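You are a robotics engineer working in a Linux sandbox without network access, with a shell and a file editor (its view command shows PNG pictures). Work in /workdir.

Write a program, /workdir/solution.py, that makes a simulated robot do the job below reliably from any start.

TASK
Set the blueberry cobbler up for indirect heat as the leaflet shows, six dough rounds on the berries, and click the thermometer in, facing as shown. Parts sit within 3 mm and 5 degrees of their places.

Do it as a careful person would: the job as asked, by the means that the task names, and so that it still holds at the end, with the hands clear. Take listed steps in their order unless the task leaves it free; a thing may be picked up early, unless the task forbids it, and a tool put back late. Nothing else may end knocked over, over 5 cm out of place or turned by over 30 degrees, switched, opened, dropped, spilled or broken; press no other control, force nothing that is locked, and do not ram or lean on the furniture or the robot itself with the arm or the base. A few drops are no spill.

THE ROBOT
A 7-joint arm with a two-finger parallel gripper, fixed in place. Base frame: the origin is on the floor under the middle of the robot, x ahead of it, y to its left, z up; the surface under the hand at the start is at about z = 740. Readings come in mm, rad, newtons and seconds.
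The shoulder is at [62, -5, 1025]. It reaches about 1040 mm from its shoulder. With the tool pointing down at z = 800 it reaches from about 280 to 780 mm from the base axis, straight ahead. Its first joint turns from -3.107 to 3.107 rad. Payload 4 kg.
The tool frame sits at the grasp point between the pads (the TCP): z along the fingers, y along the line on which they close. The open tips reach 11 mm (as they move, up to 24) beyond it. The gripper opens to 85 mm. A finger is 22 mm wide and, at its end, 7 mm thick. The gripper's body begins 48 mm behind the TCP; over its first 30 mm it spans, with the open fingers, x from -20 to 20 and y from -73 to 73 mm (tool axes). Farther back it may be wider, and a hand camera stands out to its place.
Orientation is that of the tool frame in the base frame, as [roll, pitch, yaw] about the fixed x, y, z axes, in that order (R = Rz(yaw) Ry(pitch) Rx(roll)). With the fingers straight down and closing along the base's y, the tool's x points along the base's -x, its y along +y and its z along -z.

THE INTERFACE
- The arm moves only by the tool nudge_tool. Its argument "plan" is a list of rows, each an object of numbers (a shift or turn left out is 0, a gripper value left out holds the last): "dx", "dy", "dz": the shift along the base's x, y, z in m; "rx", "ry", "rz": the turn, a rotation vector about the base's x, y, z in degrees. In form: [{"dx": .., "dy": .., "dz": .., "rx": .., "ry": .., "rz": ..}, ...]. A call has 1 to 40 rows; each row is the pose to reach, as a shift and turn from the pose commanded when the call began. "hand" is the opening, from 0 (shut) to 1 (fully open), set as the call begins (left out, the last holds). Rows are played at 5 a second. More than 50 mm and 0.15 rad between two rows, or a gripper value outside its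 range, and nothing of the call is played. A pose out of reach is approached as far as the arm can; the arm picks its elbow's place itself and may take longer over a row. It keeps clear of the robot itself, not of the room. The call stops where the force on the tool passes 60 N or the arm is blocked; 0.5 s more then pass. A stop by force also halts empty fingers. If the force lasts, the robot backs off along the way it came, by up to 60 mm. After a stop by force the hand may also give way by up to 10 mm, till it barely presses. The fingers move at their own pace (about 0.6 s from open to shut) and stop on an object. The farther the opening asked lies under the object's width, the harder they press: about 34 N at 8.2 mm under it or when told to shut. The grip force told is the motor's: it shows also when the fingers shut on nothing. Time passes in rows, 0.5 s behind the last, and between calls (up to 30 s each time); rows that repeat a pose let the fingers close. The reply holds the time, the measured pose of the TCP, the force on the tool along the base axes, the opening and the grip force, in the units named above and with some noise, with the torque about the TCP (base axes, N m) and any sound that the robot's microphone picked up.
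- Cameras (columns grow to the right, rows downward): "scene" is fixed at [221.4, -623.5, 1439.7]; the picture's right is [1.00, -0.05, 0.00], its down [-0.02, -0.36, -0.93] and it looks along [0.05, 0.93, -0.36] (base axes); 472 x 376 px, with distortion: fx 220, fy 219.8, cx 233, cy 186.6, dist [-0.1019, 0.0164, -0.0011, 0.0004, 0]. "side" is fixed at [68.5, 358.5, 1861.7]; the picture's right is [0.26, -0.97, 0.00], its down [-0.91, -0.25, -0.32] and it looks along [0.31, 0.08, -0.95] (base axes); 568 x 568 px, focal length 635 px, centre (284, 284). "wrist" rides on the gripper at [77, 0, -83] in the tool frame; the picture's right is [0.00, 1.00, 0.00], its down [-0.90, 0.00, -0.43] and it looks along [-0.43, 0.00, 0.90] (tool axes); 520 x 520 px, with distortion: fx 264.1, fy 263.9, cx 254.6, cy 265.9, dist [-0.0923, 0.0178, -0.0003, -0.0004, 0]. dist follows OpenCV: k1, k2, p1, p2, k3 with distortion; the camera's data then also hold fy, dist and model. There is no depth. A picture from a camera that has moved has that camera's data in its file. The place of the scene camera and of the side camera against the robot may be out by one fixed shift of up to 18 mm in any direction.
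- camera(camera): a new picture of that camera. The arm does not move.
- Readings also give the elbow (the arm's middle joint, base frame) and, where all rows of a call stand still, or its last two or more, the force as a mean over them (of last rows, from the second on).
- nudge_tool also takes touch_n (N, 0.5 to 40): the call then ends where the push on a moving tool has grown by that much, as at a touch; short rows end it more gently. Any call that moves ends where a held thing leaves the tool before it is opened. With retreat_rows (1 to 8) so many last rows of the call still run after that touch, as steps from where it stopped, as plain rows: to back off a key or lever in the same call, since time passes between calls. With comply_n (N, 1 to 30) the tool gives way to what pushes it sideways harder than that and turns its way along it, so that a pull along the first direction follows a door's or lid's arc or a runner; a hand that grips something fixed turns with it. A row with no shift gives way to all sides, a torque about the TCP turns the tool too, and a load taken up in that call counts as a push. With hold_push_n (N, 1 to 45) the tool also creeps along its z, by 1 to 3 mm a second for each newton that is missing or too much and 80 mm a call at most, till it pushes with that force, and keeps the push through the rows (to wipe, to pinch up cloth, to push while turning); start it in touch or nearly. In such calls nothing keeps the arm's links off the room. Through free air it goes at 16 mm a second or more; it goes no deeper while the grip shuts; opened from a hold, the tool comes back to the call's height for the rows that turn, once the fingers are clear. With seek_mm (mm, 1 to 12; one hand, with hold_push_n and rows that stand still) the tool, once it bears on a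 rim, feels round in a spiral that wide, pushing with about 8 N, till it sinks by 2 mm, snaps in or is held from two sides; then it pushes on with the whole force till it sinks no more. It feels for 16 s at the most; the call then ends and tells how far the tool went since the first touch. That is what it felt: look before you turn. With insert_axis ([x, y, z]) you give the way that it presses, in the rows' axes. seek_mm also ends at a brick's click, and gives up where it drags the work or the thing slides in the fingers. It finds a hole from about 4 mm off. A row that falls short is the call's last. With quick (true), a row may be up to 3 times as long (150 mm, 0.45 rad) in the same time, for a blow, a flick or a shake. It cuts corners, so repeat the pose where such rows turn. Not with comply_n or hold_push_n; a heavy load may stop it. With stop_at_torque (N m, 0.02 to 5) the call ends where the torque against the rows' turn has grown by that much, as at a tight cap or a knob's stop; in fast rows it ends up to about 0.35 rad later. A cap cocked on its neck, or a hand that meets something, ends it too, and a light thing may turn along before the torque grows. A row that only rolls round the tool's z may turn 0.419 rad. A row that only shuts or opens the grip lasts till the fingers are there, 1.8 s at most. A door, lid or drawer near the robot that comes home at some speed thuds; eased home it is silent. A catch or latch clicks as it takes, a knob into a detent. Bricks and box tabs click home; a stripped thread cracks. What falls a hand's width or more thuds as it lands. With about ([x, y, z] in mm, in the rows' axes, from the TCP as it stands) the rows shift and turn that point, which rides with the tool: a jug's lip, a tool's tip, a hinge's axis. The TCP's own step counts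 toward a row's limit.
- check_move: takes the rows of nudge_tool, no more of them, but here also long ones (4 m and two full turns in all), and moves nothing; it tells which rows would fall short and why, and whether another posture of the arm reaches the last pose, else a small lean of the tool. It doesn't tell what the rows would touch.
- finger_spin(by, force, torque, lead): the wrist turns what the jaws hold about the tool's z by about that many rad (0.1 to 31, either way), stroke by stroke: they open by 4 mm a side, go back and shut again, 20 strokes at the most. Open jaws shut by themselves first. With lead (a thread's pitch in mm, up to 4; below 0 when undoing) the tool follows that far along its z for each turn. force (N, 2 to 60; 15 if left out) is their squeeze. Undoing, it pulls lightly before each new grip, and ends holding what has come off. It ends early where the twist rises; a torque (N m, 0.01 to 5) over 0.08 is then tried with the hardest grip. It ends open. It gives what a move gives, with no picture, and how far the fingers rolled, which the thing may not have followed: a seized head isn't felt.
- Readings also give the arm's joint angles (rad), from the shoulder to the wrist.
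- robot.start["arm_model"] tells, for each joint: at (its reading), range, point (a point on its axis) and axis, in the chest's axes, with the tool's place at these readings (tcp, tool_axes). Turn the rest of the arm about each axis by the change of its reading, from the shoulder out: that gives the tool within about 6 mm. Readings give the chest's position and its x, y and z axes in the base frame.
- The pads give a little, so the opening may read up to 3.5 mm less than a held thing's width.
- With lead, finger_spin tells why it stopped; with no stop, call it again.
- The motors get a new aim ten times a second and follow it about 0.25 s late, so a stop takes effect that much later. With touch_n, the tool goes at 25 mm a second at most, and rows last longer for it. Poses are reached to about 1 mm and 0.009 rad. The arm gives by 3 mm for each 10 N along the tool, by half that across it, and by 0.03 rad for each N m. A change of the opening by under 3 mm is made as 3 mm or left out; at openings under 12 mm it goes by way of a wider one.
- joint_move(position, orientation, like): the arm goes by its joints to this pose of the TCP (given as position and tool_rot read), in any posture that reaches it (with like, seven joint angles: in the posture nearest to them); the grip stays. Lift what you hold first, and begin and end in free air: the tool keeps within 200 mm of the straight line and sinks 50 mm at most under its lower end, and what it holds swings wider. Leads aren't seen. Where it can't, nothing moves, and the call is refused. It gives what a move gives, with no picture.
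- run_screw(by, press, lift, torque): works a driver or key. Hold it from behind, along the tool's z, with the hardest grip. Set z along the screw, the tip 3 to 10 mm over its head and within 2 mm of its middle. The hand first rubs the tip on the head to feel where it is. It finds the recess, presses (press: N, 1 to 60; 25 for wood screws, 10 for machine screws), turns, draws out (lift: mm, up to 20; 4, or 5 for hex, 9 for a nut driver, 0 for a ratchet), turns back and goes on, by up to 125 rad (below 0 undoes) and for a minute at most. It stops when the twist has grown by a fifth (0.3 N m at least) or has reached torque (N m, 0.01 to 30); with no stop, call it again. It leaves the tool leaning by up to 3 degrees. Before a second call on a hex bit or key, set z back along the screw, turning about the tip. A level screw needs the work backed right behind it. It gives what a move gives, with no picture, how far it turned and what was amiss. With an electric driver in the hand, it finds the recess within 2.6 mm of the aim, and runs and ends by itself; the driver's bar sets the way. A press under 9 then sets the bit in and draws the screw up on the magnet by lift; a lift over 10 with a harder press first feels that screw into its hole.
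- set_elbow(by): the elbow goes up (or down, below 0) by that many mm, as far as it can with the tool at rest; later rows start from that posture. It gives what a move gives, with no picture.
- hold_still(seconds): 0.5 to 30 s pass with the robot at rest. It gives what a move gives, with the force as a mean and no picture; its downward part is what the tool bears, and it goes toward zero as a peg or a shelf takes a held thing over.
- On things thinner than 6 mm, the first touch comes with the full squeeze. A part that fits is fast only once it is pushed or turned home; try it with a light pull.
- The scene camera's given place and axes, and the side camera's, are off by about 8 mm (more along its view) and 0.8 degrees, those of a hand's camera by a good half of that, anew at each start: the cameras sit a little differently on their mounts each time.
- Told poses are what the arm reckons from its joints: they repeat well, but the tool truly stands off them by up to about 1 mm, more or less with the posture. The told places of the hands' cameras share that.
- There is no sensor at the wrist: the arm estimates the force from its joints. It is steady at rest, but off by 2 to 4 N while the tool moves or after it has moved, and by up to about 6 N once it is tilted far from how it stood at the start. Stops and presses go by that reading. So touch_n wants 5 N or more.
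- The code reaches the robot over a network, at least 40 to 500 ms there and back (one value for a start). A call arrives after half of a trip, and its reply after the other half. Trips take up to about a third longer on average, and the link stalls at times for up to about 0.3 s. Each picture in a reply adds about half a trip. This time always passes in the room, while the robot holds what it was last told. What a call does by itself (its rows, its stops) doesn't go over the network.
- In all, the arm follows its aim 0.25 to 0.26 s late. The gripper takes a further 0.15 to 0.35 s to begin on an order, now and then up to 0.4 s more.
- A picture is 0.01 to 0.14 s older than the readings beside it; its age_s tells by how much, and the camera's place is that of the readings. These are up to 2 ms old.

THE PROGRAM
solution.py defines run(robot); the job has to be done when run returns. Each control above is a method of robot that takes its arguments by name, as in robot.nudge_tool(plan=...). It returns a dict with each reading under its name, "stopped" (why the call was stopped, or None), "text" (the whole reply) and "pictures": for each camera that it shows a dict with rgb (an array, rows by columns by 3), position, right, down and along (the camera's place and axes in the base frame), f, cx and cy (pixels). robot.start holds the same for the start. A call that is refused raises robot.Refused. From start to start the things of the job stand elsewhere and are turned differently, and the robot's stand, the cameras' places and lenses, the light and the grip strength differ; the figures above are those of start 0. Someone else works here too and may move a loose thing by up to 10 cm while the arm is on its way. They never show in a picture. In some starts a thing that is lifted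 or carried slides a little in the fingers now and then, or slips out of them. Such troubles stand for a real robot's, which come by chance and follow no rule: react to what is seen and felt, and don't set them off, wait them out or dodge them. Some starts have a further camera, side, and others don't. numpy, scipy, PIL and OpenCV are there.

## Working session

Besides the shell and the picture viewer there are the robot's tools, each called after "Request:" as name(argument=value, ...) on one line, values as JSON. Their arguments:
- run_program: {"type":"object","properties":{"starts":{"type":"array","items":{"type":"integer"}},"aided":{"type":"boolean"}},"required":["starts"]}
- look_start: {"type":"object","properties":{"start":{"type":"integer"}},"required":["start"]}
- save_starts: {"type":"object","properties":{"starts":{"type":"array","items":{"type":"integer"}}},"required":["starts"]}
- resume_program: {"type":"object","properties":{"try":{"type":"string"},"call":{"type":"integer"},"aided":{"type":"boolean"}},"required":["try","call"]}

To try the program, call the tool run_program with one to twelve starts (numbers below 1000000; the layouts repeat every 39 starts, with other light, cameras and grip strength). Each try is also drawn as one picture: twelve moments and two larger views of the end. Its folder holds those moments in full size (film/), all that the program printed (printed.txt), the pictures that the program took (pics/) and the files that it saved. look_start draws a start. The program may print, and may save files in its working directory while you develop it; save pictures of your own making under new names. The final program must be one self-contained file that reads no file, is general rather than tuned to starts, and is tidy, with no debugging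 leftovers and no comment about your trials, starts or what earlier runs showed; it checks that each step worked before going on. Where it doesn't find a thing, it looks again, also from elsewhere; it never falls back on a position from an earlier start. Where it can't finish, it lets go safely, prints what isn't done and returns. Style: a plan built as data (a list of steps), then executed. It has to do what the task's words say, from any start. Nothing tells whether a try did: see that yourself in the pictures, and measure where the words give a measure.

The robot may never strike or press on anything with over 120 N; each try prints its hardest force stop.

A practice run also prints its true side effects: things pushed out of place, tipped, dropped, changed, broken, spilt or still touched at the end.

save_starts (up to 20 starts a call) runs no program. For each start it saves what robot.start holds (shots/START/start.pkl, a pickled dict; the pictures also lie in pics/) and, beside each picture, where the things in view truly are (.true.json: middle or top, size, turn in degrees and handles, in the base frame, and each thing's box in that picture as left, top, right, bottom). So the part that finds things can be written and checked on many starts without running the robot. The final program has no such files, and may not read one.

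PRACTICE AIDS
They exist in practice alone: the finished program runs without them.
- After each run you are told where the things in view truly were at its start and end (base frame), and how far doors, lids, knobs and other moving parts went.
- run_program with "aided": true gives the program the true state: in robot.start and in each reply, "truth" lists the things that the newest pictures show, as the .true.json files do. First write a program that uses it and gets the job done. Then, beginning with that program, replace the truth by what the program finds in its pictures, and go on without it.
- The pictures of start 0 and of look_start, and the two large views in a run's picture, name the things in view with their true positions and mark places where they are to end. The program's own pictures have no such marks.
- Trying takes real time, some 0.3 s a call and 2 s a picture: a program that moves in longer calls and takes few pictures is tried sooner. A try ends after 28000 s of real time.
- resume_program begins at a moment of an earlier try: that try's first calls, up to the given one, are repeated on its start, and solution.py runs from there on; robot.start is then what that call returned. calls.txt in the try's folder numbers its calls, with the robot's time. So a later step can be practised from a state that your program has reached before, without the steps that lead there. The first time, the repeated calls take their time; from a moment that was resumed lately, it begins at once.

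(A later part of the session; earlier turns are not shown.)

```bash
cd /workdir; cat src/p1_geometry.py src/p3_room.py src/p4_arm.py src/p5_parts.py
```

```text
"""Sets the blueberry cobbler up for indirect heat, as the leaflet shows.

Lengths are in mm and angles in degrees (joint angles in rad). A pose is a 4 x 4 matrix in the base frame.
"""
import re
from collections import namedtuple
from contextlib import suppress
from functools import lru_cache
from itertools import cycle, product
from operator import itemgetter

import cv2
import numpy as np
from scipy import fft
from scipy.optimize import least_squares
from scipy.spatial.transform import Rotation


# ---------------------------------------------------------------------------------------------------- geometry

def vec(*values):
    return np.array(values, float)


UP = vec(0, 0, 1)


def unit(v):
    return v / (np.linalg.norm(v, axis=-1, keepdims=True) + 1e-12)


def wrap(angle):
    return (angle + 180) % 360 - 180


def both_ways(angle):
    """The short and the long way round to turn by an angle."""
    return wrap(angle), wrap(angle) - 360 * np.sign(wrap(angle))


def heading(v):
    return np.degrees(np.arctan2(v[1], v[0]))


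def shift(x=0., y=0., z=0.):
    pose = np.eye(4)
    pose[:3, 3] = x, y, z
    return pose


def turn(axis, angle):
    """A turn about "x", "y", "z" or a vector."""
    axis = np.eye(3)["xyz".index(axis)] if isinstance(axis, str) else unit(axis)
    pose = np.eye(4)
    pose[:3, :3] = cv2.Rodrigues(axis * np.radians(angle))[0]
    return pose


def twist(step):
    """The pose made of a shift (three values) and a rotation vector in degrees (three more)."""
    pose = shift(*step[:3])
    pose[:3, :3] = cv2.Rodrigues(np.radians(step[3:]))[0]
    return pose


def about(point, pose):
    """The motion `pose`, carried out about `point`."""
    return shift(*point) @ pose @ shift(*-point)


def inverse(pose):
    return np.linalg.inv(pose)


def apply(pose, points):
    return np.asarray(points, float) @ pose[:3, :3].T + pose[:3, 3]


def place(pose):
    return pose[:3, 3]


def yaw(pose):
    return heading(pose[:3, 0])


def tilt(pose):
    return np.degrees(np.arccos(np.clip(pose[2, 2], -1, 1)))


def level(pose):
    return shift(*place(pose)) @ turn("z", yaw(pose))


def rotation_between(a, b):
    """The rotation vector, in degrees about the base's axes, that turns pose a to pose b."""
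    return Rotation.from_matrix(b[:3, :3] @ a[:3, :3].T).as_rotvec(degrees=True)


def gap(a, b):
    """Distance and angle between two poses."""
    return np.linalg.norm(place(a) - place(b)), np.linalg.norm(rotation_between(a, b))


def blend(a, b, share):
    pose = twist(np.r_[0, 0, 0, rotation_between(a, b) * share]) @ a
    pose[:3, 3] = place(a) + (place(b) - place(a)) * share
    return pose


# ---------------------------------------------------------------------------------------------------- the robot

SHOULDER = vec(60, 0, 1024.8)
UPPER_ARM, FOREARM, WRIST_TO_TCP = 420.8, 314.3, 309.5
FULL_OPENING = 85.
CAMERA_TILT = 25.5
CAMERA = shift(77, 0, -83) @ turn("y", -CAMERA_TILT) @ turn("z", 90)


def bearing(point):
    return heading(point - SHOULDER)


def joints_for(tool):
    """The joint angles for a tool pose, with the elbow straight up."""
    w = place(tool) - WRIST_TO_TCP * tool[:3, 2] - SHOULDER
    q1 = np.arctan2(w[1], w[0])
    q4 = np.arccos(np.clip((w @ w - UPPER_ARM ** 2 - FOREARM ** 2) / (2 * UPPER_ARM * FOREARM), -1, 1))
    q2 = np.arctan2(np.hypot(w[0], w[1]), w[2]) - np.arctan2(FOREARM * np.sin(q4), UPPER_ARM + FOREARM * np.cos(q4))
    m = (turn("z", np.degrees(q1)) @ turn("y", np.degrees(q2 + q4))).T @ tool @ turn("z", 180)
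    return vec(q1, q2, 0, q4, -np.arctan2(m[1, 2], m[0, 2]), np.arccos(np.clip(m[2, 2], -1, 1)),
               -np.arctan2(m[2, 1], -m[2, 0]))


def tool_at(joints):
    q = np.degrees(joints)
    return (shift(*SHOULDER) @ turn("z", q[0]) @ turn("y", q[1]) @ shift(z=UPPER_ARM) @ turn("z", -q[2])
            @ turn("y", q[3]) @ shift(z=FOREARM) @ turn("z", -q[4]) @ turn("y", q[5]) @ turn("z", 180 - q[6])
            @ shift(z=WRIST_TO_TCP))


def ease(tool):
    """How far, in rad, the arm stays from the ends of its comfortable range at this pose. Below 0: out of reach."""
    q = joints_for(tool)
    return min(q[3] - .4, 2.45 - q[3], 2.0 - abs(q[4]), q[5] - .2, 1.98 - q[5], 2.8 - abs(q[6]))


def hand(towards, lean=0.):
    """The tool pointing down with its camera on the side `towards`, the fingers leaning that way by `lean`."""
    return turn("z", towards) @ turn("y", -lean) @ turn("x", 180)


def fingertip(opening):
    """How far the fingertips reach beyond the TCP."""
    return 10.3 + 57.15 * (np.sqrt(1 - ((opening / 2 - 5) / 57.15) ** 2) - .755)


def finger_sections(opening):
    """Cross-sections of a finger and its linkage: z, half the width in x, inner y and outer y."""
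    y, z = opening / 2, fingertip(opening)
    return np.array([(z, 11, y, y + 7), (z - 3.6, 11, y, y + 7), (z - 10, 11, y, y + 13.5), (z - 32, 11, y, y + 14),
                     (z - 38, 14, y, y + 17), (z - 56, 14, y - 4, y + 31), (-62, 20, 0, y / 2 + 52), (-78, 20, 0, 45)])


# ---------------------------------------------------------------------------------------------------- room to move

# A box with round upright corners; with a `wall`, only a ring of that thickness.
Solid = namedtuple("Solid", "pose half corner wall")


def slab(a, b, bottom, top, corner=0., wall=0., at=(0, 0)):
    return Solid(shift(*at, (bottom + top) / 2), vec(a, b, (top - bottom) / 2), corner, wall)


def posed(pose, solids):
    return [solid._replace(pose=pose @ solid.pose) for solid in solids]


def box_distance(excess):
    return np.linalg.norm(np.maximum(excess, 0), axis=-1) + np.minimum(excess.max(-1), 0)


def distance(solid, points):
    """How far the points lie outside a solid; inside it, below 0."""
    excess = abs((points - place(solid.pose)) @ solid.pose[:3, :3]) - solid.half
    sideways = box_distance(excess[..., :2] + solid.corner) - solid.corner
    if solid.wall:
        sideways = abs(sideways + solid.wall / 2) - solid.wall / 2
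    return box_distance(np.stack([sideways, excess[..., 2]], -1))


def clearances(points, solids, horizon=60.):
    """The least distance of the points from each of the solids, as far as the horizon."""
    points = points.reshape(-1, 3)
    gaps = []
    for solid in solids:
        reach = abs(solid.pose[:3, :3]) @ solid.half + horizon
        near = points[(abs(points - place(solid.pose)) < reach).all(1)]
        gaps.append(min(distance(solid, near).min(), horizon) if len(near) else horizon)
    return np.array(gaps)


def surface(solids, spacing):
    """Points all over the outside of the solids."""
    clouds = []
    for solid in solids:
        ticks = [np.linspace(-half, half, int(np.ceil(2 * half / spacing)) + 1) for half in solid.half]
        points = np.stack(np.meshgrid(*ticks), -1).reshape(-1, 3)
        points = points[(abs(points) > solid.half - 1e-6).any(1)]
        inner = np.clip(points[:, :2], solid.corner - solid.half[:2], solid.half[:2] - solid.corner)
        beyond = points[:, :2] - inner
        points[:, :2] = inner + unit(beyond) * np.minimum(np.linalg.norm(beyond, axis=1, keepdims=True), solid.corner)
        clouds.append(apply(solid.pose, points))
    return np.vstack(clouds)


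HAND_BODY = surface([slab(46, 46, -350, -78, 46), slab(21, 17, -115, -77, at=(82, 0)),
                     slab(20, 20, -130, -85, at=(-37, 0)), slab(40, 46, -180, -125, 15, at=(40, 0))], 24)


@lru_cache
def hand_points(opening):
    """Points all over the hand, in the tool's frame."""
    sections = finger_sections(opening)
    sections = np.vstack([sections, (sections[1:] + sections[:-1]) / 2])
    return np.vstack([HAND_BODY, [(x * half, side * y, z) for z, half, *ys in sections for y in ys
                                  for x in (-1, -.5, 0, .5, 1) for side in (-1, 1)]])


def swept(poses, points):
    return np.array([apply(pose, points) for pose in poses])


def backed(tool, by):
    """The tool drawn back as nearly upwards as it can go without the pads moving across their faces."""
    closing = tool[:3, 1]
    return shift(*by * unit(UP - closing[2] * closing)) @ tool


def risk(tool, opening, solids):
    """How awkward and tight it is to work at this pose: infinite where it is out of reach or the hand won't fit."""
    slack = min(ease(tool), ease(backed(tool, 60)))
    if slack < -.2:
        return np.inf
    gaps = clearances(apply(tool, hand_points(opening)), solids, 25.)
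    if gaps.min() < 0:
        return np.inf
    return np.exp(-gaps / 3).sum() + .3 * np.exp(-slack / .1) + .02 * abs(joints_for(tool)[6])


# ---------------------------------------------------------------------------------------------------- the arm

class Trouble(Exception):
    """Something didn't go as planned. The step may be tried again."""


ROW_KEYS = "dx", "dy", "dz", "rx", "ry", "rz"
ROWS_A_SECOND, MOST_ROWS, TURN_SPEED = 5, 40, 38.


class Arm:
    def __init__(self, robot):
        self.robot = robot
        self.mount = None
        self.clicked = False
        self.read(robot.start)

    def read(self, reply):
        self.reply = reply
        self.pose = shift(*reply["position"])
        self.pose[:3, :3] = Rotation.from_euler("xyz", reply["tool_rot"]).as_matrix()
        self.joints = vec(*reply["joint angles"])
        self.opening = reply["opening"]
        self.clicked |= bool(re.search(r"^heard.*(snap|click)", reply["text"], re.MULTILINE))

    def shoot(self):
        reply = self.robot.camera(camera="wrist")
        shot = Shot(reply["pictures"]["wrist"], self.opening, self.mount)
        dev_shot(self, reply, shot)  #dev
        return shot

    def nudge(self, poses, **options):
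        """Plays the poses as rows and tells whether they ran to their end."""
        rows = [np.r_[(place(pose) - place(self.pose)) / 1000, rotation_between(self.pose, pose)] for pose in poses]
        self.read(self.robot.nudge_tool(plan=[dict(zip(ROW_KEYS, map(float, row))) for row in rows], **options))
        dev_nudge(self, poses, options)  #dev
        return not self.reply["stopped"] and "out of reach" not in self.reply["text"]

    def follow(self, poses, speed=200., **options):
        """Goes through the poses, starting and stopping gently, and tells whether it got to the last."""
        poses = [self.pose, *poses]
        legs = [gap(a, b) for a, b in zip(poses, poses[1:])]
        clock = np.cumsum([0] + [max(length / speed, angle / TURN_SPEED, 1e-3) for length, angle in legs])
        needed = 1.5 * ROWS_A_SECOND * clock[-1]
        calls = int(np.ceil(needed / (MOST_ROWS - 1)))
        beats = np.linspace(0, 1, int(np.ceil(needed / calls)) + 1)[1:]
        for call in range(calls):
            times = (call + beats ** 2 * (3 - 2 * beats)) / calls * clock[-1]
            marks = np.minimum(np.interp(times, clock, range(len(poses))), len(legs) - 1e-9)
            rows = [blend(poses[int(mark)], poses[int(mark) + 1], mark % 1) for mark in marks]
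            if not self.nudge(rows + rows[-1:], **options):
                return False
        return True

    def go(self, *poses, speed=200., **options):
        if not self.follow(poses, speed, **options):
            raise Trouble(f"the arm stopped short ({self.reply['stopped'] or 'out of reach'})")

    def swing(self, goal):
        """Goes by the joints to the posture with the elbow straight up."""
        joints = joints_for(goal)
        angles = Rotation.from_matrix(goal[:3, :3]).as_euler("xyz")
        try:
            self.read(self.robot.joint_move(position=place(goal).tolist(), orientation=angles.tolist(),
                                            like=joints.tolist()))
        except self.robot.Refused:
            log("joint_move refused", place(goal), joints)  #dev
            self.go(*[tool_at(q) for q in np.linspace(self.joints, joints, 30)[1:]])
        if gap(self.pose, goal)[0] > 15:
            raise Trouble("the arm didn't get where it was sent")

    def set_opening(self, opening):
        for _ in range(3):
            if self.nudge([self.pose] * 3, hand=opening / FULL_OPENING):
                break


# ---------------------------------------------------------------------------------------------------- parts and grips

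# `tool` is the tool's pose in the part's frame. The fingers come in at the opening `enter`, are told to go to `shut`,
# then read within `reads`, and let go at `leave`.
Grip = namedtuple("Grip", "tool enter shut reads leave cost")
LEANS = (0, 12, -12, 24, 35, 45)
UPRIGHT = turn("y", 90)


def pads(orientation, spot, width, ahead=0.):
    """The tool with its fingertips, `width` apart, at `spot`, and then moved `ahead` along their ends."""
    return shift(*spot) @ orientation @ shift(x=ahead, z=-fingertip(width))


def sine(angle):
    return np.sin(np.radians(angle))


SHIELD_GRIPS = [
    Grip(pads(hand(along + back, lean), (*wall, 5 + abs(sine(lean)) * (11 - 12 * abs(sine(lean)))), 3, 12 * sine(lean)),
         25, 0, (1.5, 7), 25, cost + abs(lean) / 150)
    for wall, along, cost in (((0, -78.5), 0, 0), ((113.5, 0), 90, .3)) for back in (0, 180) for lean in LEANS]
TRIVET_GRIPS = [Grip(pads(hand(90, lean), (0, 0, 22), 48), 55, 30, (44, 51), 55, abs(lean) / 100) for lean in LEANS]
DISH_GRIPS = [
    Grip(pads(turn("x", 13) @ hand(towards, lean), (0, -59.7, 32.6 + 11 * abs(sine(lean))), 4),
         25, 0, (2, 12), 25, abs(lean) / 40)
    for towards in (0, 180) for lean in (0, 10, -10, 20)]
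ROUND_GRIPS = [Grip(pads(hand(0, lean), (0, 0, 12), 42, 8 * sine(lean)),
                    enter, 41.5, (33, 46), 46.5, cost + abs(lean) / 100)
               for enter, cost in ((58, 0), (50, .3)) for lean in LEANS]
RIM_GRIPS = [Grip(pads(hand(towards, lean), (0, 0, max(-3.5, 11 * abs(sine(lean)) - 10)), 46, 7 * sine(lean)),
                  enter, 30, (42, 49), 58, cost + abs(lean) / 100 + abs(sine(towards)) / 4)
             for enter, cost in ((60, 0), (53, .3)) for towards in (0, 25, -25, 180, 155, -155, 45, -45, 135, -135)
             for lean in (*LEANS, 55, 65)]
STANDING_GRIPS = [Grip(pads(hand(0, lean), (7, 0, 2.5), 46), opening, 30, (42, 49), opening, cost + narrow)
                  for lean, cost in ((50, 0), (42, .2), (56, .2)) for opening, narrow in ((60, 0), (53, .2))]
FACE_GRIPS = [Grip(inverse(UPRIGHT) @ pads(hand(towards, lean), (0, 0, 7), 14), 34, 0, (11, 18), 34, abs(lean) / 60)
              for towards in (90, -90) for lean in (0, 12, -12, 24, 35)]

# How a held part may slip: from one of the `guesses` on, with a `freedom` as in `fit`. A
# slip is made up for once a shift or turn passes its `notice`; those without one vanish as the part is set down.
Slipping = namedtuple("Slipping", "shape guesses freedom notice")
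NEVER = np.inf
WALL_SLIPS = [shift(x=-6), shift(x=6), shift(z=6), *[turn("x", angle) for angle in (-18, -12, -6, 6, 12, 18)],
              *[turn("y", sign * angle) for angle in range(4, 41, 4) for sign in (-1, 1)]]
DIAL_SLIPS = [*[shift(**{axis: by}) for axis in "xz" for by in (-5, 5)],
              *[turn("y", pitch) @ turn("z", spin) for pitch in range(-30, 31, 10) for spin in range(-21, 22, 7)]]
SHIELD_SLIPPING = Slipping(SHIELD, WALL_SLIPS, vec(3, .5, 3, 5, 5, .5), vec(2.7, NEVER, 2.7, NEVER, 3, NEVER))
TRIVET_SLIPPING = SHIELD_SLIPPING._replace(shape=TRIVET)
DISH_SLIPPING = SHIELD_SLIPPING._replace(shape=DISH)
DIAL_SLIPPING = Slipping(HELD_THERMOMETER, DIAL_SLIPS, vec(2, .5, 2, 1, 3, 3), vec(2.7, NEVER, 2.7, NEVER, 3.5, 2.5))

# `afar` is the shape to search for and `sure` the support that counts as seen. `levels` are the heights over the
# table at which the part may lie flat; the last is the one in the stack.
Part = namedtuple("Part", "shape afar sure levels solids grips slipping", defaults=((), None))

GRATE_PART = Part(GRATE, GRATE, .5, (0,), [
    slab(146, 96, 0, GRATE_TOP), slab(10.5, 10.5, 0, SOCKET_TOP, 10.5, at=SOCKET_PLACE[:2]),
    *[slab(14, 14, 0, 26, at=(x - 14, y)) for x in (-110, 110) for y in (-75, 75)]])
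SHIELD_PART = Part(SHIELD, SHIELD, .7, (0, 17.4), [slab(115, 80, 0, 3, 10), slab(115, 80, 0, 20, 10, 3)],
                   SHIELD_GRIPS, SHIELD_SLIPPING)
TRIVET_PART = Part(TRIVET, TRIVET, .7, (0, 21.2), [slab(109.5, 74.5, 0, 30)], TRIVET_GRIPS, TRIVET_SLIPPING)
DISH_PART = Part(DISH, DISH, .48, (0, 51.2), [
    slab(88, 59, 0, 34, 20), slab(94, 65.5, 0, 50.5, 24, 5.7), *[slab(15, 28, 42, 50, at=(x, 0)) for x in (-112, 112)]],
    DISH_GRIPS, DISH_SLIPPING)
ROUND_PART = Part(ROUND, ROUND_FROM_AFAR, .5, (0, 8, 17.4, 85.2), [slab(22, 22, 0, 20, 22)], ROUND_GRIPS)
THERMOMETER_PART = Part(THERMOMETER, DIAL, .62, (7.7, 15.7, 25.1), [
    slab(23, 23, -7.5, 7.5, 23), slab(16, 4, -4, 4, at=(39, 0)), slab(3, 8, -7.5, 7.5, at=(37, 0))],
    RIM_GRIPS, DIAL_SLIPPING)
BOARD_PART = Part(BOARD, BOARD, .45, (0,), [slab(115, 65, 0, 8)])
BLOCK_PART = Part(BLOCK, BLOCK, .85, (0,), [slab(30, 30, 0, 22)])
LEAFLET_PART = Part(LEAFLET, LEAFLET_FOOT, .7, (2,), [
    Solid(turn("x", 63) @ shift(0, 149, -20), vec(214, 152, 22), 0, 0), slab(214, 60, 0, 140, at=(0, 135))])


class Thing:
    """A part on the table. `spot` is its place on the grate once its turn has come."""

    def __init__(self, part, pose=None):
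        self.part, self.pose, self.spot = part, pose, None
        self.name = part.shape.name
        self.small = min(part.shape.size[:2]) < 30

    def solids(self):
        return posed(self.pose, self.part.solids)

    def top(self):
        return apply(self.pose, (0, 0, self.part.shape.size[2]))

    def footprint(self):
        return self.pose, self.part.shape.size

    def spins(self):
        """The turns that leave the thing looking the same."""
        return [turn("z", angle) for angle in np.arange(0, 360, self.part.shape.symmetry or 7.5)]

    def turned_like(self, other):
        """Of the poses that leave the thing looking the same, the one nearest to the other pose."""
        return min((self.pose @ spin for spin in self.spins()), key=lambda pose: gap(pose, other)[1])
```

```bash
cd /workdir; cat src/p2_vision.py src/p2z_calib.py
```

```text
# ---------------------------------------------------------------------------------------------------- pictures

def warmth(rgb):
    return 250 * (rgb[..., :1] - rgb[..., 2:]) / (rgb.sum(-1, keepdims=True) + 40)


CUES = {
    "dark": lambda rgb: -rgb.mean(-1, keepdims=True),
    "bright": lambda rgb: rgb[..., :2].mean(-1, keepdims=True),
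    "steel": lambda rgb: 2 * rgb[..., 2:],
    "dough": lambda rgb: rgb @ np.float32([[-.8], [2.1], [-.9]]),
    "warm": warmth,
    "blue": lambda rgb: -warmth(rgb),
    "any": lambda rgb: rgb / 3 ** .5,
}


def sample(image, pixels):
    """The picture's values at any array of pixel places; channels make the last axis."""
    flat = pixels.reshape(-1, pixels.shape[-2], 2).astype(np.float32)
    values = cv2.remap(image, flat, None, cv2.INTER_LINEAR, borderMode=cv2.BORDER_REPLICATE)
    return values.reshape(*pixels.shape[:-1], -1)


class Shot:
    """A picture of the wrist camera. `mount` is how the camera truly sits, against its told pose."""

    def __init__(self, picture, opening, mount):
        self.rgb = np.asarray(picture["rgb"], np.float32)
        self.focal = vec(picture["f"], picture.get("fy", picture["f"]))
        self.centre = vec(picture["cx"], picture["cy"])
        self.distortion = vec(*picture.get("dist", np.zeros(5)))
        self.told = shift(*picture["position"])
        self.told[:3, :3] = Rotation.from_matrix(np.c_[picture["right"], picture["down"], picture["along"]]).as_matrix()
        self.tool = self.told @ inverse(CAMERA)
        self.opening = opening
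        self.slopes = {}
        self.seat(mount)

    def seat(self, mount):
        """Takes on the camera's mount (None while unknown) and masks the hand out."""
        self.pose = self.told if mount is None else self.told @ mount
        self.eye = place(self.pose)
        self.free = np.zeros(self.rgb.shape[:2], np.uint8)
        self.free[5:-5, 5:-5] = 1
        rim = 56 if mount is None else 9
        blocks = [[(x, y, z) for x in (-24, 24) for y in (-40, 40) for z in (-48, -70)]]
        sections = finger_sections(self.opening)[:-1]
        for side in (-1, 1):
            for pair in zip(sections, sections[1:]):
                blocks.append([(x * half, side * y, z) for z, half, *ys in pair for y in ys for x in (-1, 1)])
        for block in blocks:
            hull = cv2.convexHull(self.project(apply(self.tool, block)).astype(np.int32))
            cv2.fillConvexPoly(self.free, hull, 0)
            cv2.polylines(self.free, [hull], True, 0, rim)

    def project(self, points):
        c = (points - self.eye) @ self.pose[:3, :3]
        x, y = (c[..., i] / np.maximum(c[..., 2], 1) for i in (0, 1))
        k1, k2, p1, p2, k3 = self.distortion
        r2 = np.minimum(x * x + y * y, 4)
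        g = 1 + r2 * (k1 + r2 * (k2 + r2 * k3))
        return self.centre + self.focal * np.stack([x * g + 2 * p1 * x * y + p2 * (r2 + 2 * x * x),
                                                    y * g + 2 * p2 * x * y + p1 * (r2 + 2 * y * y)], -1)

    def rays(self, pixels):
        """The lines of sight through pixels, in the camera's axes."""
        flat = ((pixels - self.centre) / self.focal).reshape(-1, 1, 2)
        ideal = cv2.undistortPointsIter(flat, np.eye(3), self.distortion, None, None, (3, 30, 1e-9))[:, 0]
        return unit(np.c_[ideal, np.ones(len(ideal))])

    def shows(self, pixels):
        column, row = (np.clip(pixels[..., i], 0, self.free.shape[1 - i] - 1).astype(int) for i in (0, 1))
        return self.free[row, column] > 0

    def colours(self, points):
        """The colours of those of the points that are in view."""
        pixels = self.project(points)
        return sample(self.rgb, pixels)[self.shows(pixels)]

    def slope(self, cue, pixels, normals):
        """How steeply the cue falls along `normals`; for "any", how steeply the colour changes."""
        if cue not in self.slopes:
            image = cv2.GaussianBlur(CUES[cue](self.rgb), (0, 0), .6)
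            self.slopes[cue] = [cv2.Sobel(image, cv2.CV_32F, *order, scale=-1 / 8) for order in ((1, 0), (0, 1))]
        fall = sum(sample(self.slopes[cue][i], pixels) * normals[:, None, i, None] for i in (0, 1))
        return np.linalg.norm(fall, axis=-1) if cue == "any" else fall[..., 0]


# ---------------------------------------------------------------------------------------------------- shapes

# Points along a part's edges, each with the edge's direction and the way outwards, in which the `cue` falls. A `rib`
# of that half-width falls on both sides. The edge is only seen where the line of sight, outwards over upwards, has
# a slope within `view`.
Edges = namedtuple("Edges", "points along outward cue rib view")
Shape = namedtuple("Shape", "name edges size symmetry")
ALWAYS, FROM_INSIDE = (-np.inf, np.inf), (-np.inf, 0)


def line(a, b, cue, rib=0., view=ALWAYS, spacing=6.):
    a, b = vec(*a), vec(*b)
    count = max(2, int(np.linalg.norm(b - a) / spacing))
    along = np.tile(unit(b - a), (count, 1))
    points = a + (b - a) * ((np.arange(count) + .5) / count)[:, None]
    return Edges(points, along, unit(np.cross(along, UP)), cue, rib, view)


def arc(centre, radius, cue, rib=0., view=ALWAYS, span=(0, 360), spacing=2.):
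    count = max(2, int(np.radians(span[1] - span[0]) * radius / spacing))
    angle = np.radians(span[0] + (span[1] - span[0]) * (np.arange(count) + .5) / count)
    outward = np.c_[np.cos(angle), np.sin(angle), 0 * angle]
    return Edges(vec(*centre) + radius * outward, np.cross(UP, outward), outward, cue, rib, view)


def join(*pieces):
    return Edges(*(np.vstack([piece[i] for piece in pieces]) for i in range(3)), *pieces[0][3:])


def outline(a, b, z, corner, *style):
    """A rectangle of half-sizes a and b with round corners."""
    pieces = []
    for k, (x, y) in enumerate([(a, b), (b, a)] * 2):
        quarter = turn("z", 90 * k)
        pieces.append(line(*apply(quarter, [(x, corner - y, z), (x, y - corner, z)]), *style, spacing=4.))
        if corner:
            middle = apply(quarter, (x - corner, y - corner, z))
            pieces.append(arc(middle, corner, *style, span=(90 * k, 90 * k + 90), spacing=4.))
    return join(*pieces)


GRATE_TOP, SOCKET_TOP = 18., 34.
SOCKET_PLACE = vec(130.5, -78, SOCKET_TOP)
GRATE = Shape("grate", [
    outline(145.7, 95.9, 16.6, 0, "dark", 0, FROM_INSIDE),
    join(*[line((x, -62, 17.6), (x, 62, 17.6), "steel", 4.5, spacing=12.) for x in np.arange(-6, 7) * 20.1]),
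], (146, 96, 26), 180)
SOCKET = Shape("socket", [arc((0, 0, 0), 10.3, "any", spacing=1.5), arc((0, 0, -2.2), 3.3, "dark", spacing=.8)],
               (11, 11, 0), 0)
SHIELD = Shape("heat shield", [
    outline(112.2, 77.2, 19.6, 9, "warm", 0, FROM_INSIDE),
    outline(113.5, 78.5, 19.8, 10, "bright", 1.1),
], (115, 80, 20), 180)
TRIVET = Shape("trivet", [
    outline(107, 72, 25.2, 0, "any", 1.4),
    join(*[line((x, -66, 28.2), (x, 66, 28.2), "any", 1.3, spacing=8.) for x in np.arange(-4, 5) * 22]),
], (110, 75, 30), 180)
DISH = Shape("dish", [
    outline(91, 62.7, 48.7, 21, "blue", 2.6),
    join(*[line((x, -14, 46), (x, 14, 46), "blue", 4., spacing=4.) for x in (-121, 121)],
         *[line((97 * s, y, 46), (110 * s, y, 46), "blue", 4., spacing=4.) for s in (-1, 1) for y in (-24, 24)]),
], (127, 65, 52), 180)
ROUND = Shape("dough round", [
    arc((0, 0, 19.8), 20.75, "dough", 0, (-np.inf, -.2)),
    arc((0, 0, 12), 22.3, "dough", 0, (-.2, .12)),
    arc((0, 0, 2.8), 21.15, "dough", 0, (.12, np.inf)),
    arc((0, 0, 20.1), 19.6, "bright", 0, (.15, np.inf)),
], (22, 22, 20), 0)
HELD_ROUND = ROUND._replace(edges=[
    arc((0, 0, z), radius, cue, span=(side - 45, side + 45), spacing=1.)
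    for z, radius, cue, side in ((20.1, 19.9, "bright", 0), (2.8, 21.5, "any", 0), (19.8, 20.5, "any", 180))])
ROUND_FROM_AFAR = ROUND._replace(edges=[arc((0, 0, 19.5), 21, "dough")])
DIAL = Shape("dial", [arc((0, 0, 7), 21.3, "any")], (23, 23, 7), 0)
STEM = [line((25, 0, 0), (34, 0, 0), "any", 3.8, spacing=.7), line((42, 0, 0), (51, 0, 0), "any", 2.8, spacing=.7),
        join(*[line((38, 4.5 * s, 1), (38, 7.5 * s, 1), "any", 2.3, spacing=.5) for s in (-1, 1)])]
THERMOMETER = Shape("thermometer", DIAL.edges + STEM, (54, 23, 7), 360)
COLLAR = [join(*[line(*[(x, 8 * side * np.sin(b), 8 * np.cos(b)) for b in (a, a + .2)], "any")
                 for side in (-1, 1) for a in np.arange(*span, .2)]) for x, span in ((39.5, (.4, 1.3)), (34.5, (1.9, 2.6)))]
TIP = join(*[line((52.5, 2.5 * side, 0), (55.3, .3 * side, 0), "any", spacing=.4) for side in (-1, 1)])
HELD_THERMOMETER = THERMOMETER._replace(edges=[arc((0, 0, 7), 21, "any", spacing=4.), *STEM[:2], *COLLAR, TIP])
BOARD = Shape("board", [outline(115, 65, 7.5, 0, "warm")], (115, 65, 8), 180)
BLOCK = Shape("block", [outline(30, 30, 22, 0, "any"), arc((0, 0, 22), 4, "dark", spacing=1.5)], (30, 30, 22), 90)
SHEET = [(-210, 0, 0), (210, 0, 0), (210, 135, 265), (-210, 135, 265)]
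LEAFLET = Shape("leaflet", [line(SHEET[i], SHEET[(i + 1) % 4], "steel", spacing=12.) for i in range(4)],
                (210, 30, 265), 360)
LEAFLET_FOOT = LEAFLET._replace(edges=LEAFLET.edges[:1])


# ---------------------------------------------------------------------------------------------------- finding things

# `support` is the share of the edge in view that the pictures bear out, `doubt` the worst error to expect of the place.
Sighting = namedtuple("Sighting", "pose support doubt")
Match = namedtuple("Match", "shot points normals found weight")

FLAT = vec(30, 30, .01, .01, .01, 15)
LEVEL = vec(30, 30, 10, .01, .01, 15)
LOOSE = vec(30, 30, 10, 15, 15, 15)
NO_SPIN = vec(1, 1, 1, 1, 1, .001)


def hidden(eye, points, blockers):
    """Which of the points lie behind the top of one of the blockers, given as (pose, size)."""
    behind = np.zeros(len(points), bool)
    for pose, (a, b, top) in blockers:
        start, ends = apply(inverse(pose), eye), apply(inverse(pose), points)
        share = (top - start[2]) / np.minimum(ends[:, 2] - start[2], -1e-6)
        cross = start + (ends - start) * share[:, None]
        behind |= (share < 1) & (abs(cross[:, 0]) < a + 2) & (abs(cross[:, 1]) < b + 2)
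    return behind


def match_edges(shot, edges, pose, reach, blockers=()):
    """Looks for each edge point in the picture, up to `reach` pixels to either side of where it should be."""
    points, along, outward = apply(pose, edges.points), edges.along @ pose[:3, :3].T, edges.outward @ pose[:3, :3].T
    pixels = shot.project(points)
    way = unit(shot.project(points + along) - pixels)
    normals = np.c_[way[:, 1], -way[:, 0]]
    normals *= np.where(((shot.project(points + outward) - pixels) * normals).sum(1) < 0, -1, 1)[:, None]
    across = unit(np.cross(along, points - shot.eye))
    half = abs(((shot.project(points + edges.rib * across) - pixels) * normals).sum(1))[:, None]
    seen = shot.shows(pixels + normals * (half + 1)) & shot.shows(pixels - normals * (half + 1))
    seen &= ~hidden(shot.eye, points, blockers)
    sight = shot.eye - points
    slant = (sight * outward).sum(1) / np.maximum(sight @ pose[:3, 2], 1e-6)
    seen &= (edges.view[0] < slant) & (slant < edges.view[1])
    if not seen.any():
        return None
    pixels, normals, half = pixels[seen], normals[seen], half[seen]
    steps = np.arange(-reach - .5, reach + .6, .5)
    strength = shot.slope(edges.cue, pixels[:, None] + normals[:, None] * (steps + half)[..., None], normals)
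    if edges.rib:
        other = shot.slope(edges.cue, pixels[:, None] + normals[:, None] * (steps - half)[..., None], -normals)
        strength = (np.sqrt(np.maximum(strength, 0) + 1) + np.sqrt(np.maximum(other, 0) + 1)) ** 2 / 4 - 1
    peaks = (strength[:, 1:-1] >= strength[:, :-2]) & (strength[:, 1:-1] > strength[:, 2:])
    best = np.argmax(peaks * strength[:, 1:-1] / (1 + (steps[1:-1] / reach) ** 2), 1)
    rows = np.arange(len(best))
    left, top, right = (strength[rows, best + k] for k in range(3))
    offset = steps[best + 1] + np.clip(.25 * (left - right) / np.minimum(left - 2 * top + right, -1e-6), -.5, .5)
    weight = peaks[rows, best] * np.clip((top - 1.5) / 3, 0, 1)
    return Match(shot, edges.points[seen], normals, (pixels * normals).sum(1) + offset, weight)


def misses(matches, pose):
    return np.concatenate([(m.shot.project(apply(pose, m.points)) * m.normals).sum(1) - m.found for m in matches])


def fit(shape, shots, guess, freedom=FLAT, reach=6., blockers=(), pivot=None):
    """Moves a shape from `guess` onto its edges in the pictures. `freedom` tells how far it may be off: three shifts
    and three turns, in its own frame or that of the `pivot`."""
    pivot = guess if pivot is None else pivot
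    rest = inverse(pivot) @ guess
    step = np.zeros(6)
    while True:
        pose = pivot @ twist(step) @ rest
        matches = [match_edges(shot, edges, pose, reach, blockers) for shot in shots for edges in shape.edges]
        matches = [m for m in matches if m is not None]
        if not matches:
            return Sighting(guess, 0., np.inf)
        weight = np.concatenate([m.weight for m in matches])
        miss = misses(matches, pose)
        slopes = np.stack([misses(matches, pivot @ twist(step + .05 * e) @ rest) - miss for e in np.eye(6)], 1) / .05
        change = np.zeros(6)
        for _ in range(4):
            trust = weight / (1 + ((miss + slopes @ change) / (reach / 3.5)) ** 2) ** 2
            normal = slopes.T * trust @ slopes + np.diag(freedom ** -2.)
            change = -np.linalg.solve(normal, slopes.T @ (trust * miss) + step / freedom ** 2)
        step += change
        if reach <= 2:
            support = np.mean(weight * (abs(miss + slopes @ change) < 1))
            doubt = np.sqrt(np.linalg.eigvalsh(np.linalg.inv(normal)[:3, :3]).max())
            return Sighting(pivot @ twist(step) @ rest, support, doubt)
        reach *= .8


def plan_view(shots, cue, centre, extent, cell):
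    """The direction of the cue's edges, as complex numbers, on a level grid about `centre`."""
    ticks = np.arange(-extent, extent, cell)
    grid = centre + np.stack([*np.meshgrid(ticks, ticks), np.zeros((len(ticks),) * 2)], -1)
    total, weights = 0, 1e-9
    for shot in shots:
        pixels = shot.project(grid)
        image = cv2.GaussianBlur(sample(cv2.GaussianBlur(CUES[cue](shot.rgb), (0, 0), .6), pixels), (0, 0), .6)
        fall = -(cv2.Sobel(image, cv2.CV_32F, 1, 0) + 1j * cv2.Sobel(image, cv2.CV_32F, 0, 1)) / 8
        if cue == "any":
            fall = (fall ** 2).sum(-1)
        sharpness = (shot.eye[2] - centre[2]) * 300 ** 2 / np.linalg.norm(grid - shot.eye, axis=-1) ** 3
        weight = shot.shows(pixels) * sharpness ** 2
        total = total + weight * fall / (abs(fall) + (16 if cue == "any" else 4))
        weights = weights + weight
    return total / weights


def search(shape, shots, centre, radius, count, taken=()):
    """The likeliest level poses of a shape whose origin lies within `radius` of `centre`, at its height, and not in
    one of the `taken` places, given as (pose, size)."""
    cell = 3. if max(shape.size) > 80 else 2.
    extent = radius + np.hypot(*shape.size[:2]) + 10
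    top = centre + UP * shape.edges[0].points[0, 2]
    views = {cue: plan_view(shots, cue, top, extent, cell) for cue in {edges.cue for edges in shape.edges}}
    side = len(next(iter(views.values())))
    size = (fft.next_fast_len(side),) * 2
    spectra = {cue: fft.fft2(view.astype(np.complex64), size) for cue, view in views.items()}
    best, angles = np.full((side, side), -1.), np.zeros((side, side))
    for angle in np.arange(0, max(shape.symmetry, 1), 1.2 * np.degrees(cell / np.hypot(*shape.size[:2])) * 1.5):
        product = 0
        for edges in shape.edges:
            spin = np.exp(1j * np.radians(angle))
            points, outward = (spin * (v[:, 0] + 1j * v[:, 1]) for v in (edges.points, edges.outward))
            template = np.zeros(size, np.complex64)
            for way in (outward, -outward) if edges.rib else (outward,):
                cells = (points + edges.rib * way) / cell
                index = np.round(cells.imag).astype(int), np.round(cells.real).astype(int)
                np.add.at(template, index, (way ** 2 if edges.cue == "any" else way) / (2 if edges.rib else 1))
            product = product + spectra[edges.cue] * np.conj(fft.fft2(template))
        score = fft.ifft2(product).real[:side, :side]
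        angles[score > best] = angle
        best = np.maximum(best, score)
    x, y = np.meshgrid(*[np.arange(side) * cell - extent] * 2)
    best[np.hypot(x, y) > radius] = -1
    for pose, size in taken:
        local = apply(inverse(pose), centre + np.stack([x, y, 0 * x], -1))
        best[(abs(local[..., :2]) < vec(*size[:2]) + min(shape.size[:2]) / 2).all(-1)] = -1
    poses = []
    for _ in range(count):
        at = np.unravel_index(best.argmax(), best.shape)
        if best[at] <= 0:
            break
        poses.append(shift(*centre + (x[at], y[at], 0)) @ turn("z", angles[at]))
        best[np.hypot(x - x[at], y - y[at]) < 15] = -1
    return poses


def best_shots(shots, shape, pose, count):
    """The shots that show a shape at this pose largest and most complete."""
    points = apply(pose, shape.edges[0].points)

    def worth(shot):
        sight = shot.eye - place(pose)
        return shot.shows(shot.project(points)).mean() ** 3 * sight[2] / np.linalg.norm(sight) ** 3
    return sorted(shots, key=worth, reverse=True)[:count]


def best_fit(shape, shots, guesses, *how):
    return max((fit(shape, shots, guess, *how) for guess in guesses), key=lambda sighting: sighting.support,
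               default=Sighting(None, 0., np.inf))


def fit_grate(shape, shots, centre, radius, freedom):
    """Finds the grate near `centre`. A fit may catch on the next bar or the frame's inner edge, so it tries those."""
    best = best_fit(shape, shots, search(shape, shots, centre, radius, 4), freedom)
    while best.pose is not None:
        guesses = [best.pose @ shift(x, y) for x, y in product((-20, 0, 20), (-10, 0, 10)) if x or y]
        other = best_fit(shape, shots, guesses, freedom)
        if other.support < best.support + .02:
            break
        best = other
    return best


def top_colours(shot, pose, height, radius):
    rings = [arc((0, 0, height), radius * share, "any", spacing=1.).points for share in (.25, .5, .75, 1)]
    return shot.colours(apply(pose, np.vstack(rings)))


def is_dough(shot, pose):
    colours = top_colours(shot, pose, 20, 12)
    if not len(colours):
        return False
    red, green, blue = np.median(colours, 0)
    return green - blue > .05 * green and red - green < .6 * (green - blue)


def shows_print(shot, pose):
    """Whether the thermometer's side that the pose calls its top is the printed one rather than the plain back."""
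    grey = top_colours(shot, pose, 7, 16).mean(1)
    return np.percentile(abs(np.diff(grey)), 93) > .08 * np.median(grey)


def plain_discs(shot, radius, height):
    """Poses that a plain disc at about this height would have, if it were one of the smooth ovals in the picture."""
    image = cv2.GaussianBlur(shot.rgb, (0, 0), .8)
    rough = np.linalg.norm([cv2.Sobel(image, cv2.CV_32F, *order, scale=1 / 8) for order in ((1, 0), (0, 1))], axis=(0, 3))
    poses = []
    for limit in (2.5, 5):
        smooth = cv2.morphologyEx(np.uint8(rough < limit) * shot.free, cv2.MORPH_OPEN, np.ones((3, 3), np.uint8))
        for contour in cv2.findContours(smooth, cv2.RETR_LIST, cv2.CHAIN_APPROX_NONE)[0]:
            if not 40 < len(contour) < 400:
                continue
            rays = shot.rays(contour[:, 0].astype(float)) @ shot.pose[:3, :3].T
            sight = unit(rays.mean(0))
            far = (height - shot.eye[2]) / sight[2]
            if not 0 < far < 600:
                continue
            u = unit(np.cross(sight, (1, 0, 0)))
            v = np.cross(sight, u)
            flat = far * rays / (rays @ sight)[:, None] @ np.c_[u, v]
            (x, y), axes, angle = cv2.fitEllipse(flat.astype(np.float32))
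            aligned = np.exp(-1j * np.radians(angle)) * (flat - (x, y)) @ (1, 1j)
            ragged = np.std(2 * np.hypot(aligned.real / axes[0], aligned.imag / axes[1]))
            minor, major = vec(*axes) + 4 * far / shot.focal[0]
            if ragged > .08 or abs(major / 2 / radius - 1) > .15:
                continue
            aside = (u * np.cos(np.radians(angle)) + v * np.sin(np.radians(angle))) * np.sqrt(major ** 2 - minor ** 2)
            poses += [shift(*shot.eye + far * sight + x * u + y * v)
                      @ turn(np.cross(UP, normal), np.degrees(np.arccos(normal[2])))
                      for normal in (unit(side * aside - minor * sight) for side in (-1, 1)) if normal[2] > .6]
    return poses


def aim_stem(shots, dial):
    """Turns a lying thermometer about its dial to where the stem shows best, and tells how well it shows."""
    poses = np.array([dial @ turn("z", a) @ turn("y", b) for a in range(0, 360, 3) for b in (-8, 0, 8)])
    if tilt(dial) > 22:
        poses = poses[poses[:, 2, 0] > .85 * np.sin(np.radians(tilt(dial)))]
    total = 0
    for shot in shots:
        contrasts = []
        for edges in STEM:
            points = edges.points @ poses[:, :3, :3].transpose(0, 2, 1) + poses[:, None, :3, 3]
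            along = edges.along @ poses[:, :3, :3].transpose(0, 2, 1)
            aside = unit(np.cross(along, points - shot.eye)) * (edges.rib + 2.2)
            middle, left, right = (sample(shot.rgb, shot.project(points + k * aside)) for k in (0, 1, -1))
            ridge = np.maximum(((middle - left) * (middle - right)).sum(-1), 0) ** .5
            contrast = np.minimum(3 * ridge / ((middle + left + right).mean(-1) + 1), .6)
            contrasts.append((contrast * shot.shows(shot.project(points))).mean(1))
        total = total + np.mean(np.sqrt(contrasts), 0) ** 2 / len(shots)
    return poses[total.argmax()], total.max()


def fit_thermometer(shots, guess):
    """Fits a lying thermometer: the dial first, then the stem."""
    dial = fit(DIAL, shots, guess, vec(10, 10, 5, 5, 5, .01), 5.)
    pose, stem = aim_stem(shots, dial.pose)
    whole = fit(THERMOMETER, shots, pose, vec(10, 10, 5, 2, 2, 5), 3.)
    return whole._replace(support=(dial.support + whole.support) / 2 * min(stem / .25, 1))


# ---------------------------------------------------------------------------------------------------- the camera's mount

def common_features(shots):
    """Features seen in two shots: the numbers of the shots and the lines of sight in each."""
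    sift, matcher, features, pairs = cv2.SIFT_create(900, contrastThreshold=.02, enable_precise_upscale=True), cv2.BFMatcher(), {}, []
    for i, shot in enumerate(shots):
        keys, looks = sift.detectAndCompute(shot.rgb.mean(-1).astype(np.uint8), shot.free)
        if len(keys) < 10:
            continue
        rays = shot.rays(np.array([key.pt for key in keys]))
        for j, (other_rays, other_looks) in features.items():
            pairs += [(i, j, rays[m.queryIdx], other_rays[m.trainIdx])
                      for m, second in matcher.knnMatch(looks, other_looks, 2) if m.distance < .7 * second.distance]
        features[i] = rays, looks
    return [np.array(column) for column in zip(*pairs)]


def find_mount(shots):
    """How the camera sits on the hand, from what several shots have in common."""
    first, second, rays_a, rays_b = common_features(shots)
    told = np.array([shot.told for shot in shots])

    def crossings(poses, use):
        """By how many pixels each pair of lines of sight misses, how far off the nearer end is, and at what angle."""
        i, j = first[use], second[use]
        a, b = np.einsum("nij,nj->ni", poses[i, :3, :3], rays_a[use]), np.einsum("nij,nj->ni", poses[j, :3, :3], rays_b[use])
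        base, normal = poses[j, :3, 3] - poses[i, :3, 3], np.cross(a, b)
        sine = np.linalg.norm(normal, axis=1) + 1e-9
        far_a, far_b = ((np.cross(base, ray) * normal).sum(1) / sine ** 2 for ray in (b, a))
        return (base * normal).sum(1) / sine / (np.hypot(far_a, far_b) + 1e-9) * shots[0].focal[0], np.minimum(far_a, far_b), sine

    miss, far, sine = crossings(told, slice(None))
    use = np.flatnonzero((abs(miss) < 20) & (far > 100) & (far < 900) & (sine > .1))
    step = np.zeros(6)
    for scale in (5, 2, 1):
        step = least_squares(lambda s: crossings(told @ twist(s), use)[0], step, loss="cauchy", f_scale=scale).x
    use = use[abs(crossings(told @ twist(step), use)[0]) < 1.2]
    use = use[::len(use) // 2500 + 1]

    def errors(x):
        """Each told pose may itself be slightly off: x holds the mount and then six values a shot."""
        slips = np.array([twist(slip * vec(.5, .5, .5, .05, .05, .05)) for slip in x[6:].reshape(-1, 6)])
        return np.r_[np.tanh(2 * crossings(told @ slips @ twist(x[:6]), use)[0]), x[6:], x[:6] / vec(8, 8, 8, 1, 1, 1)]
    return twist(least_squares(errors, np.r_[step, np.zeros(6 * len(shots))], max_nfev=15).x[:6])
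```

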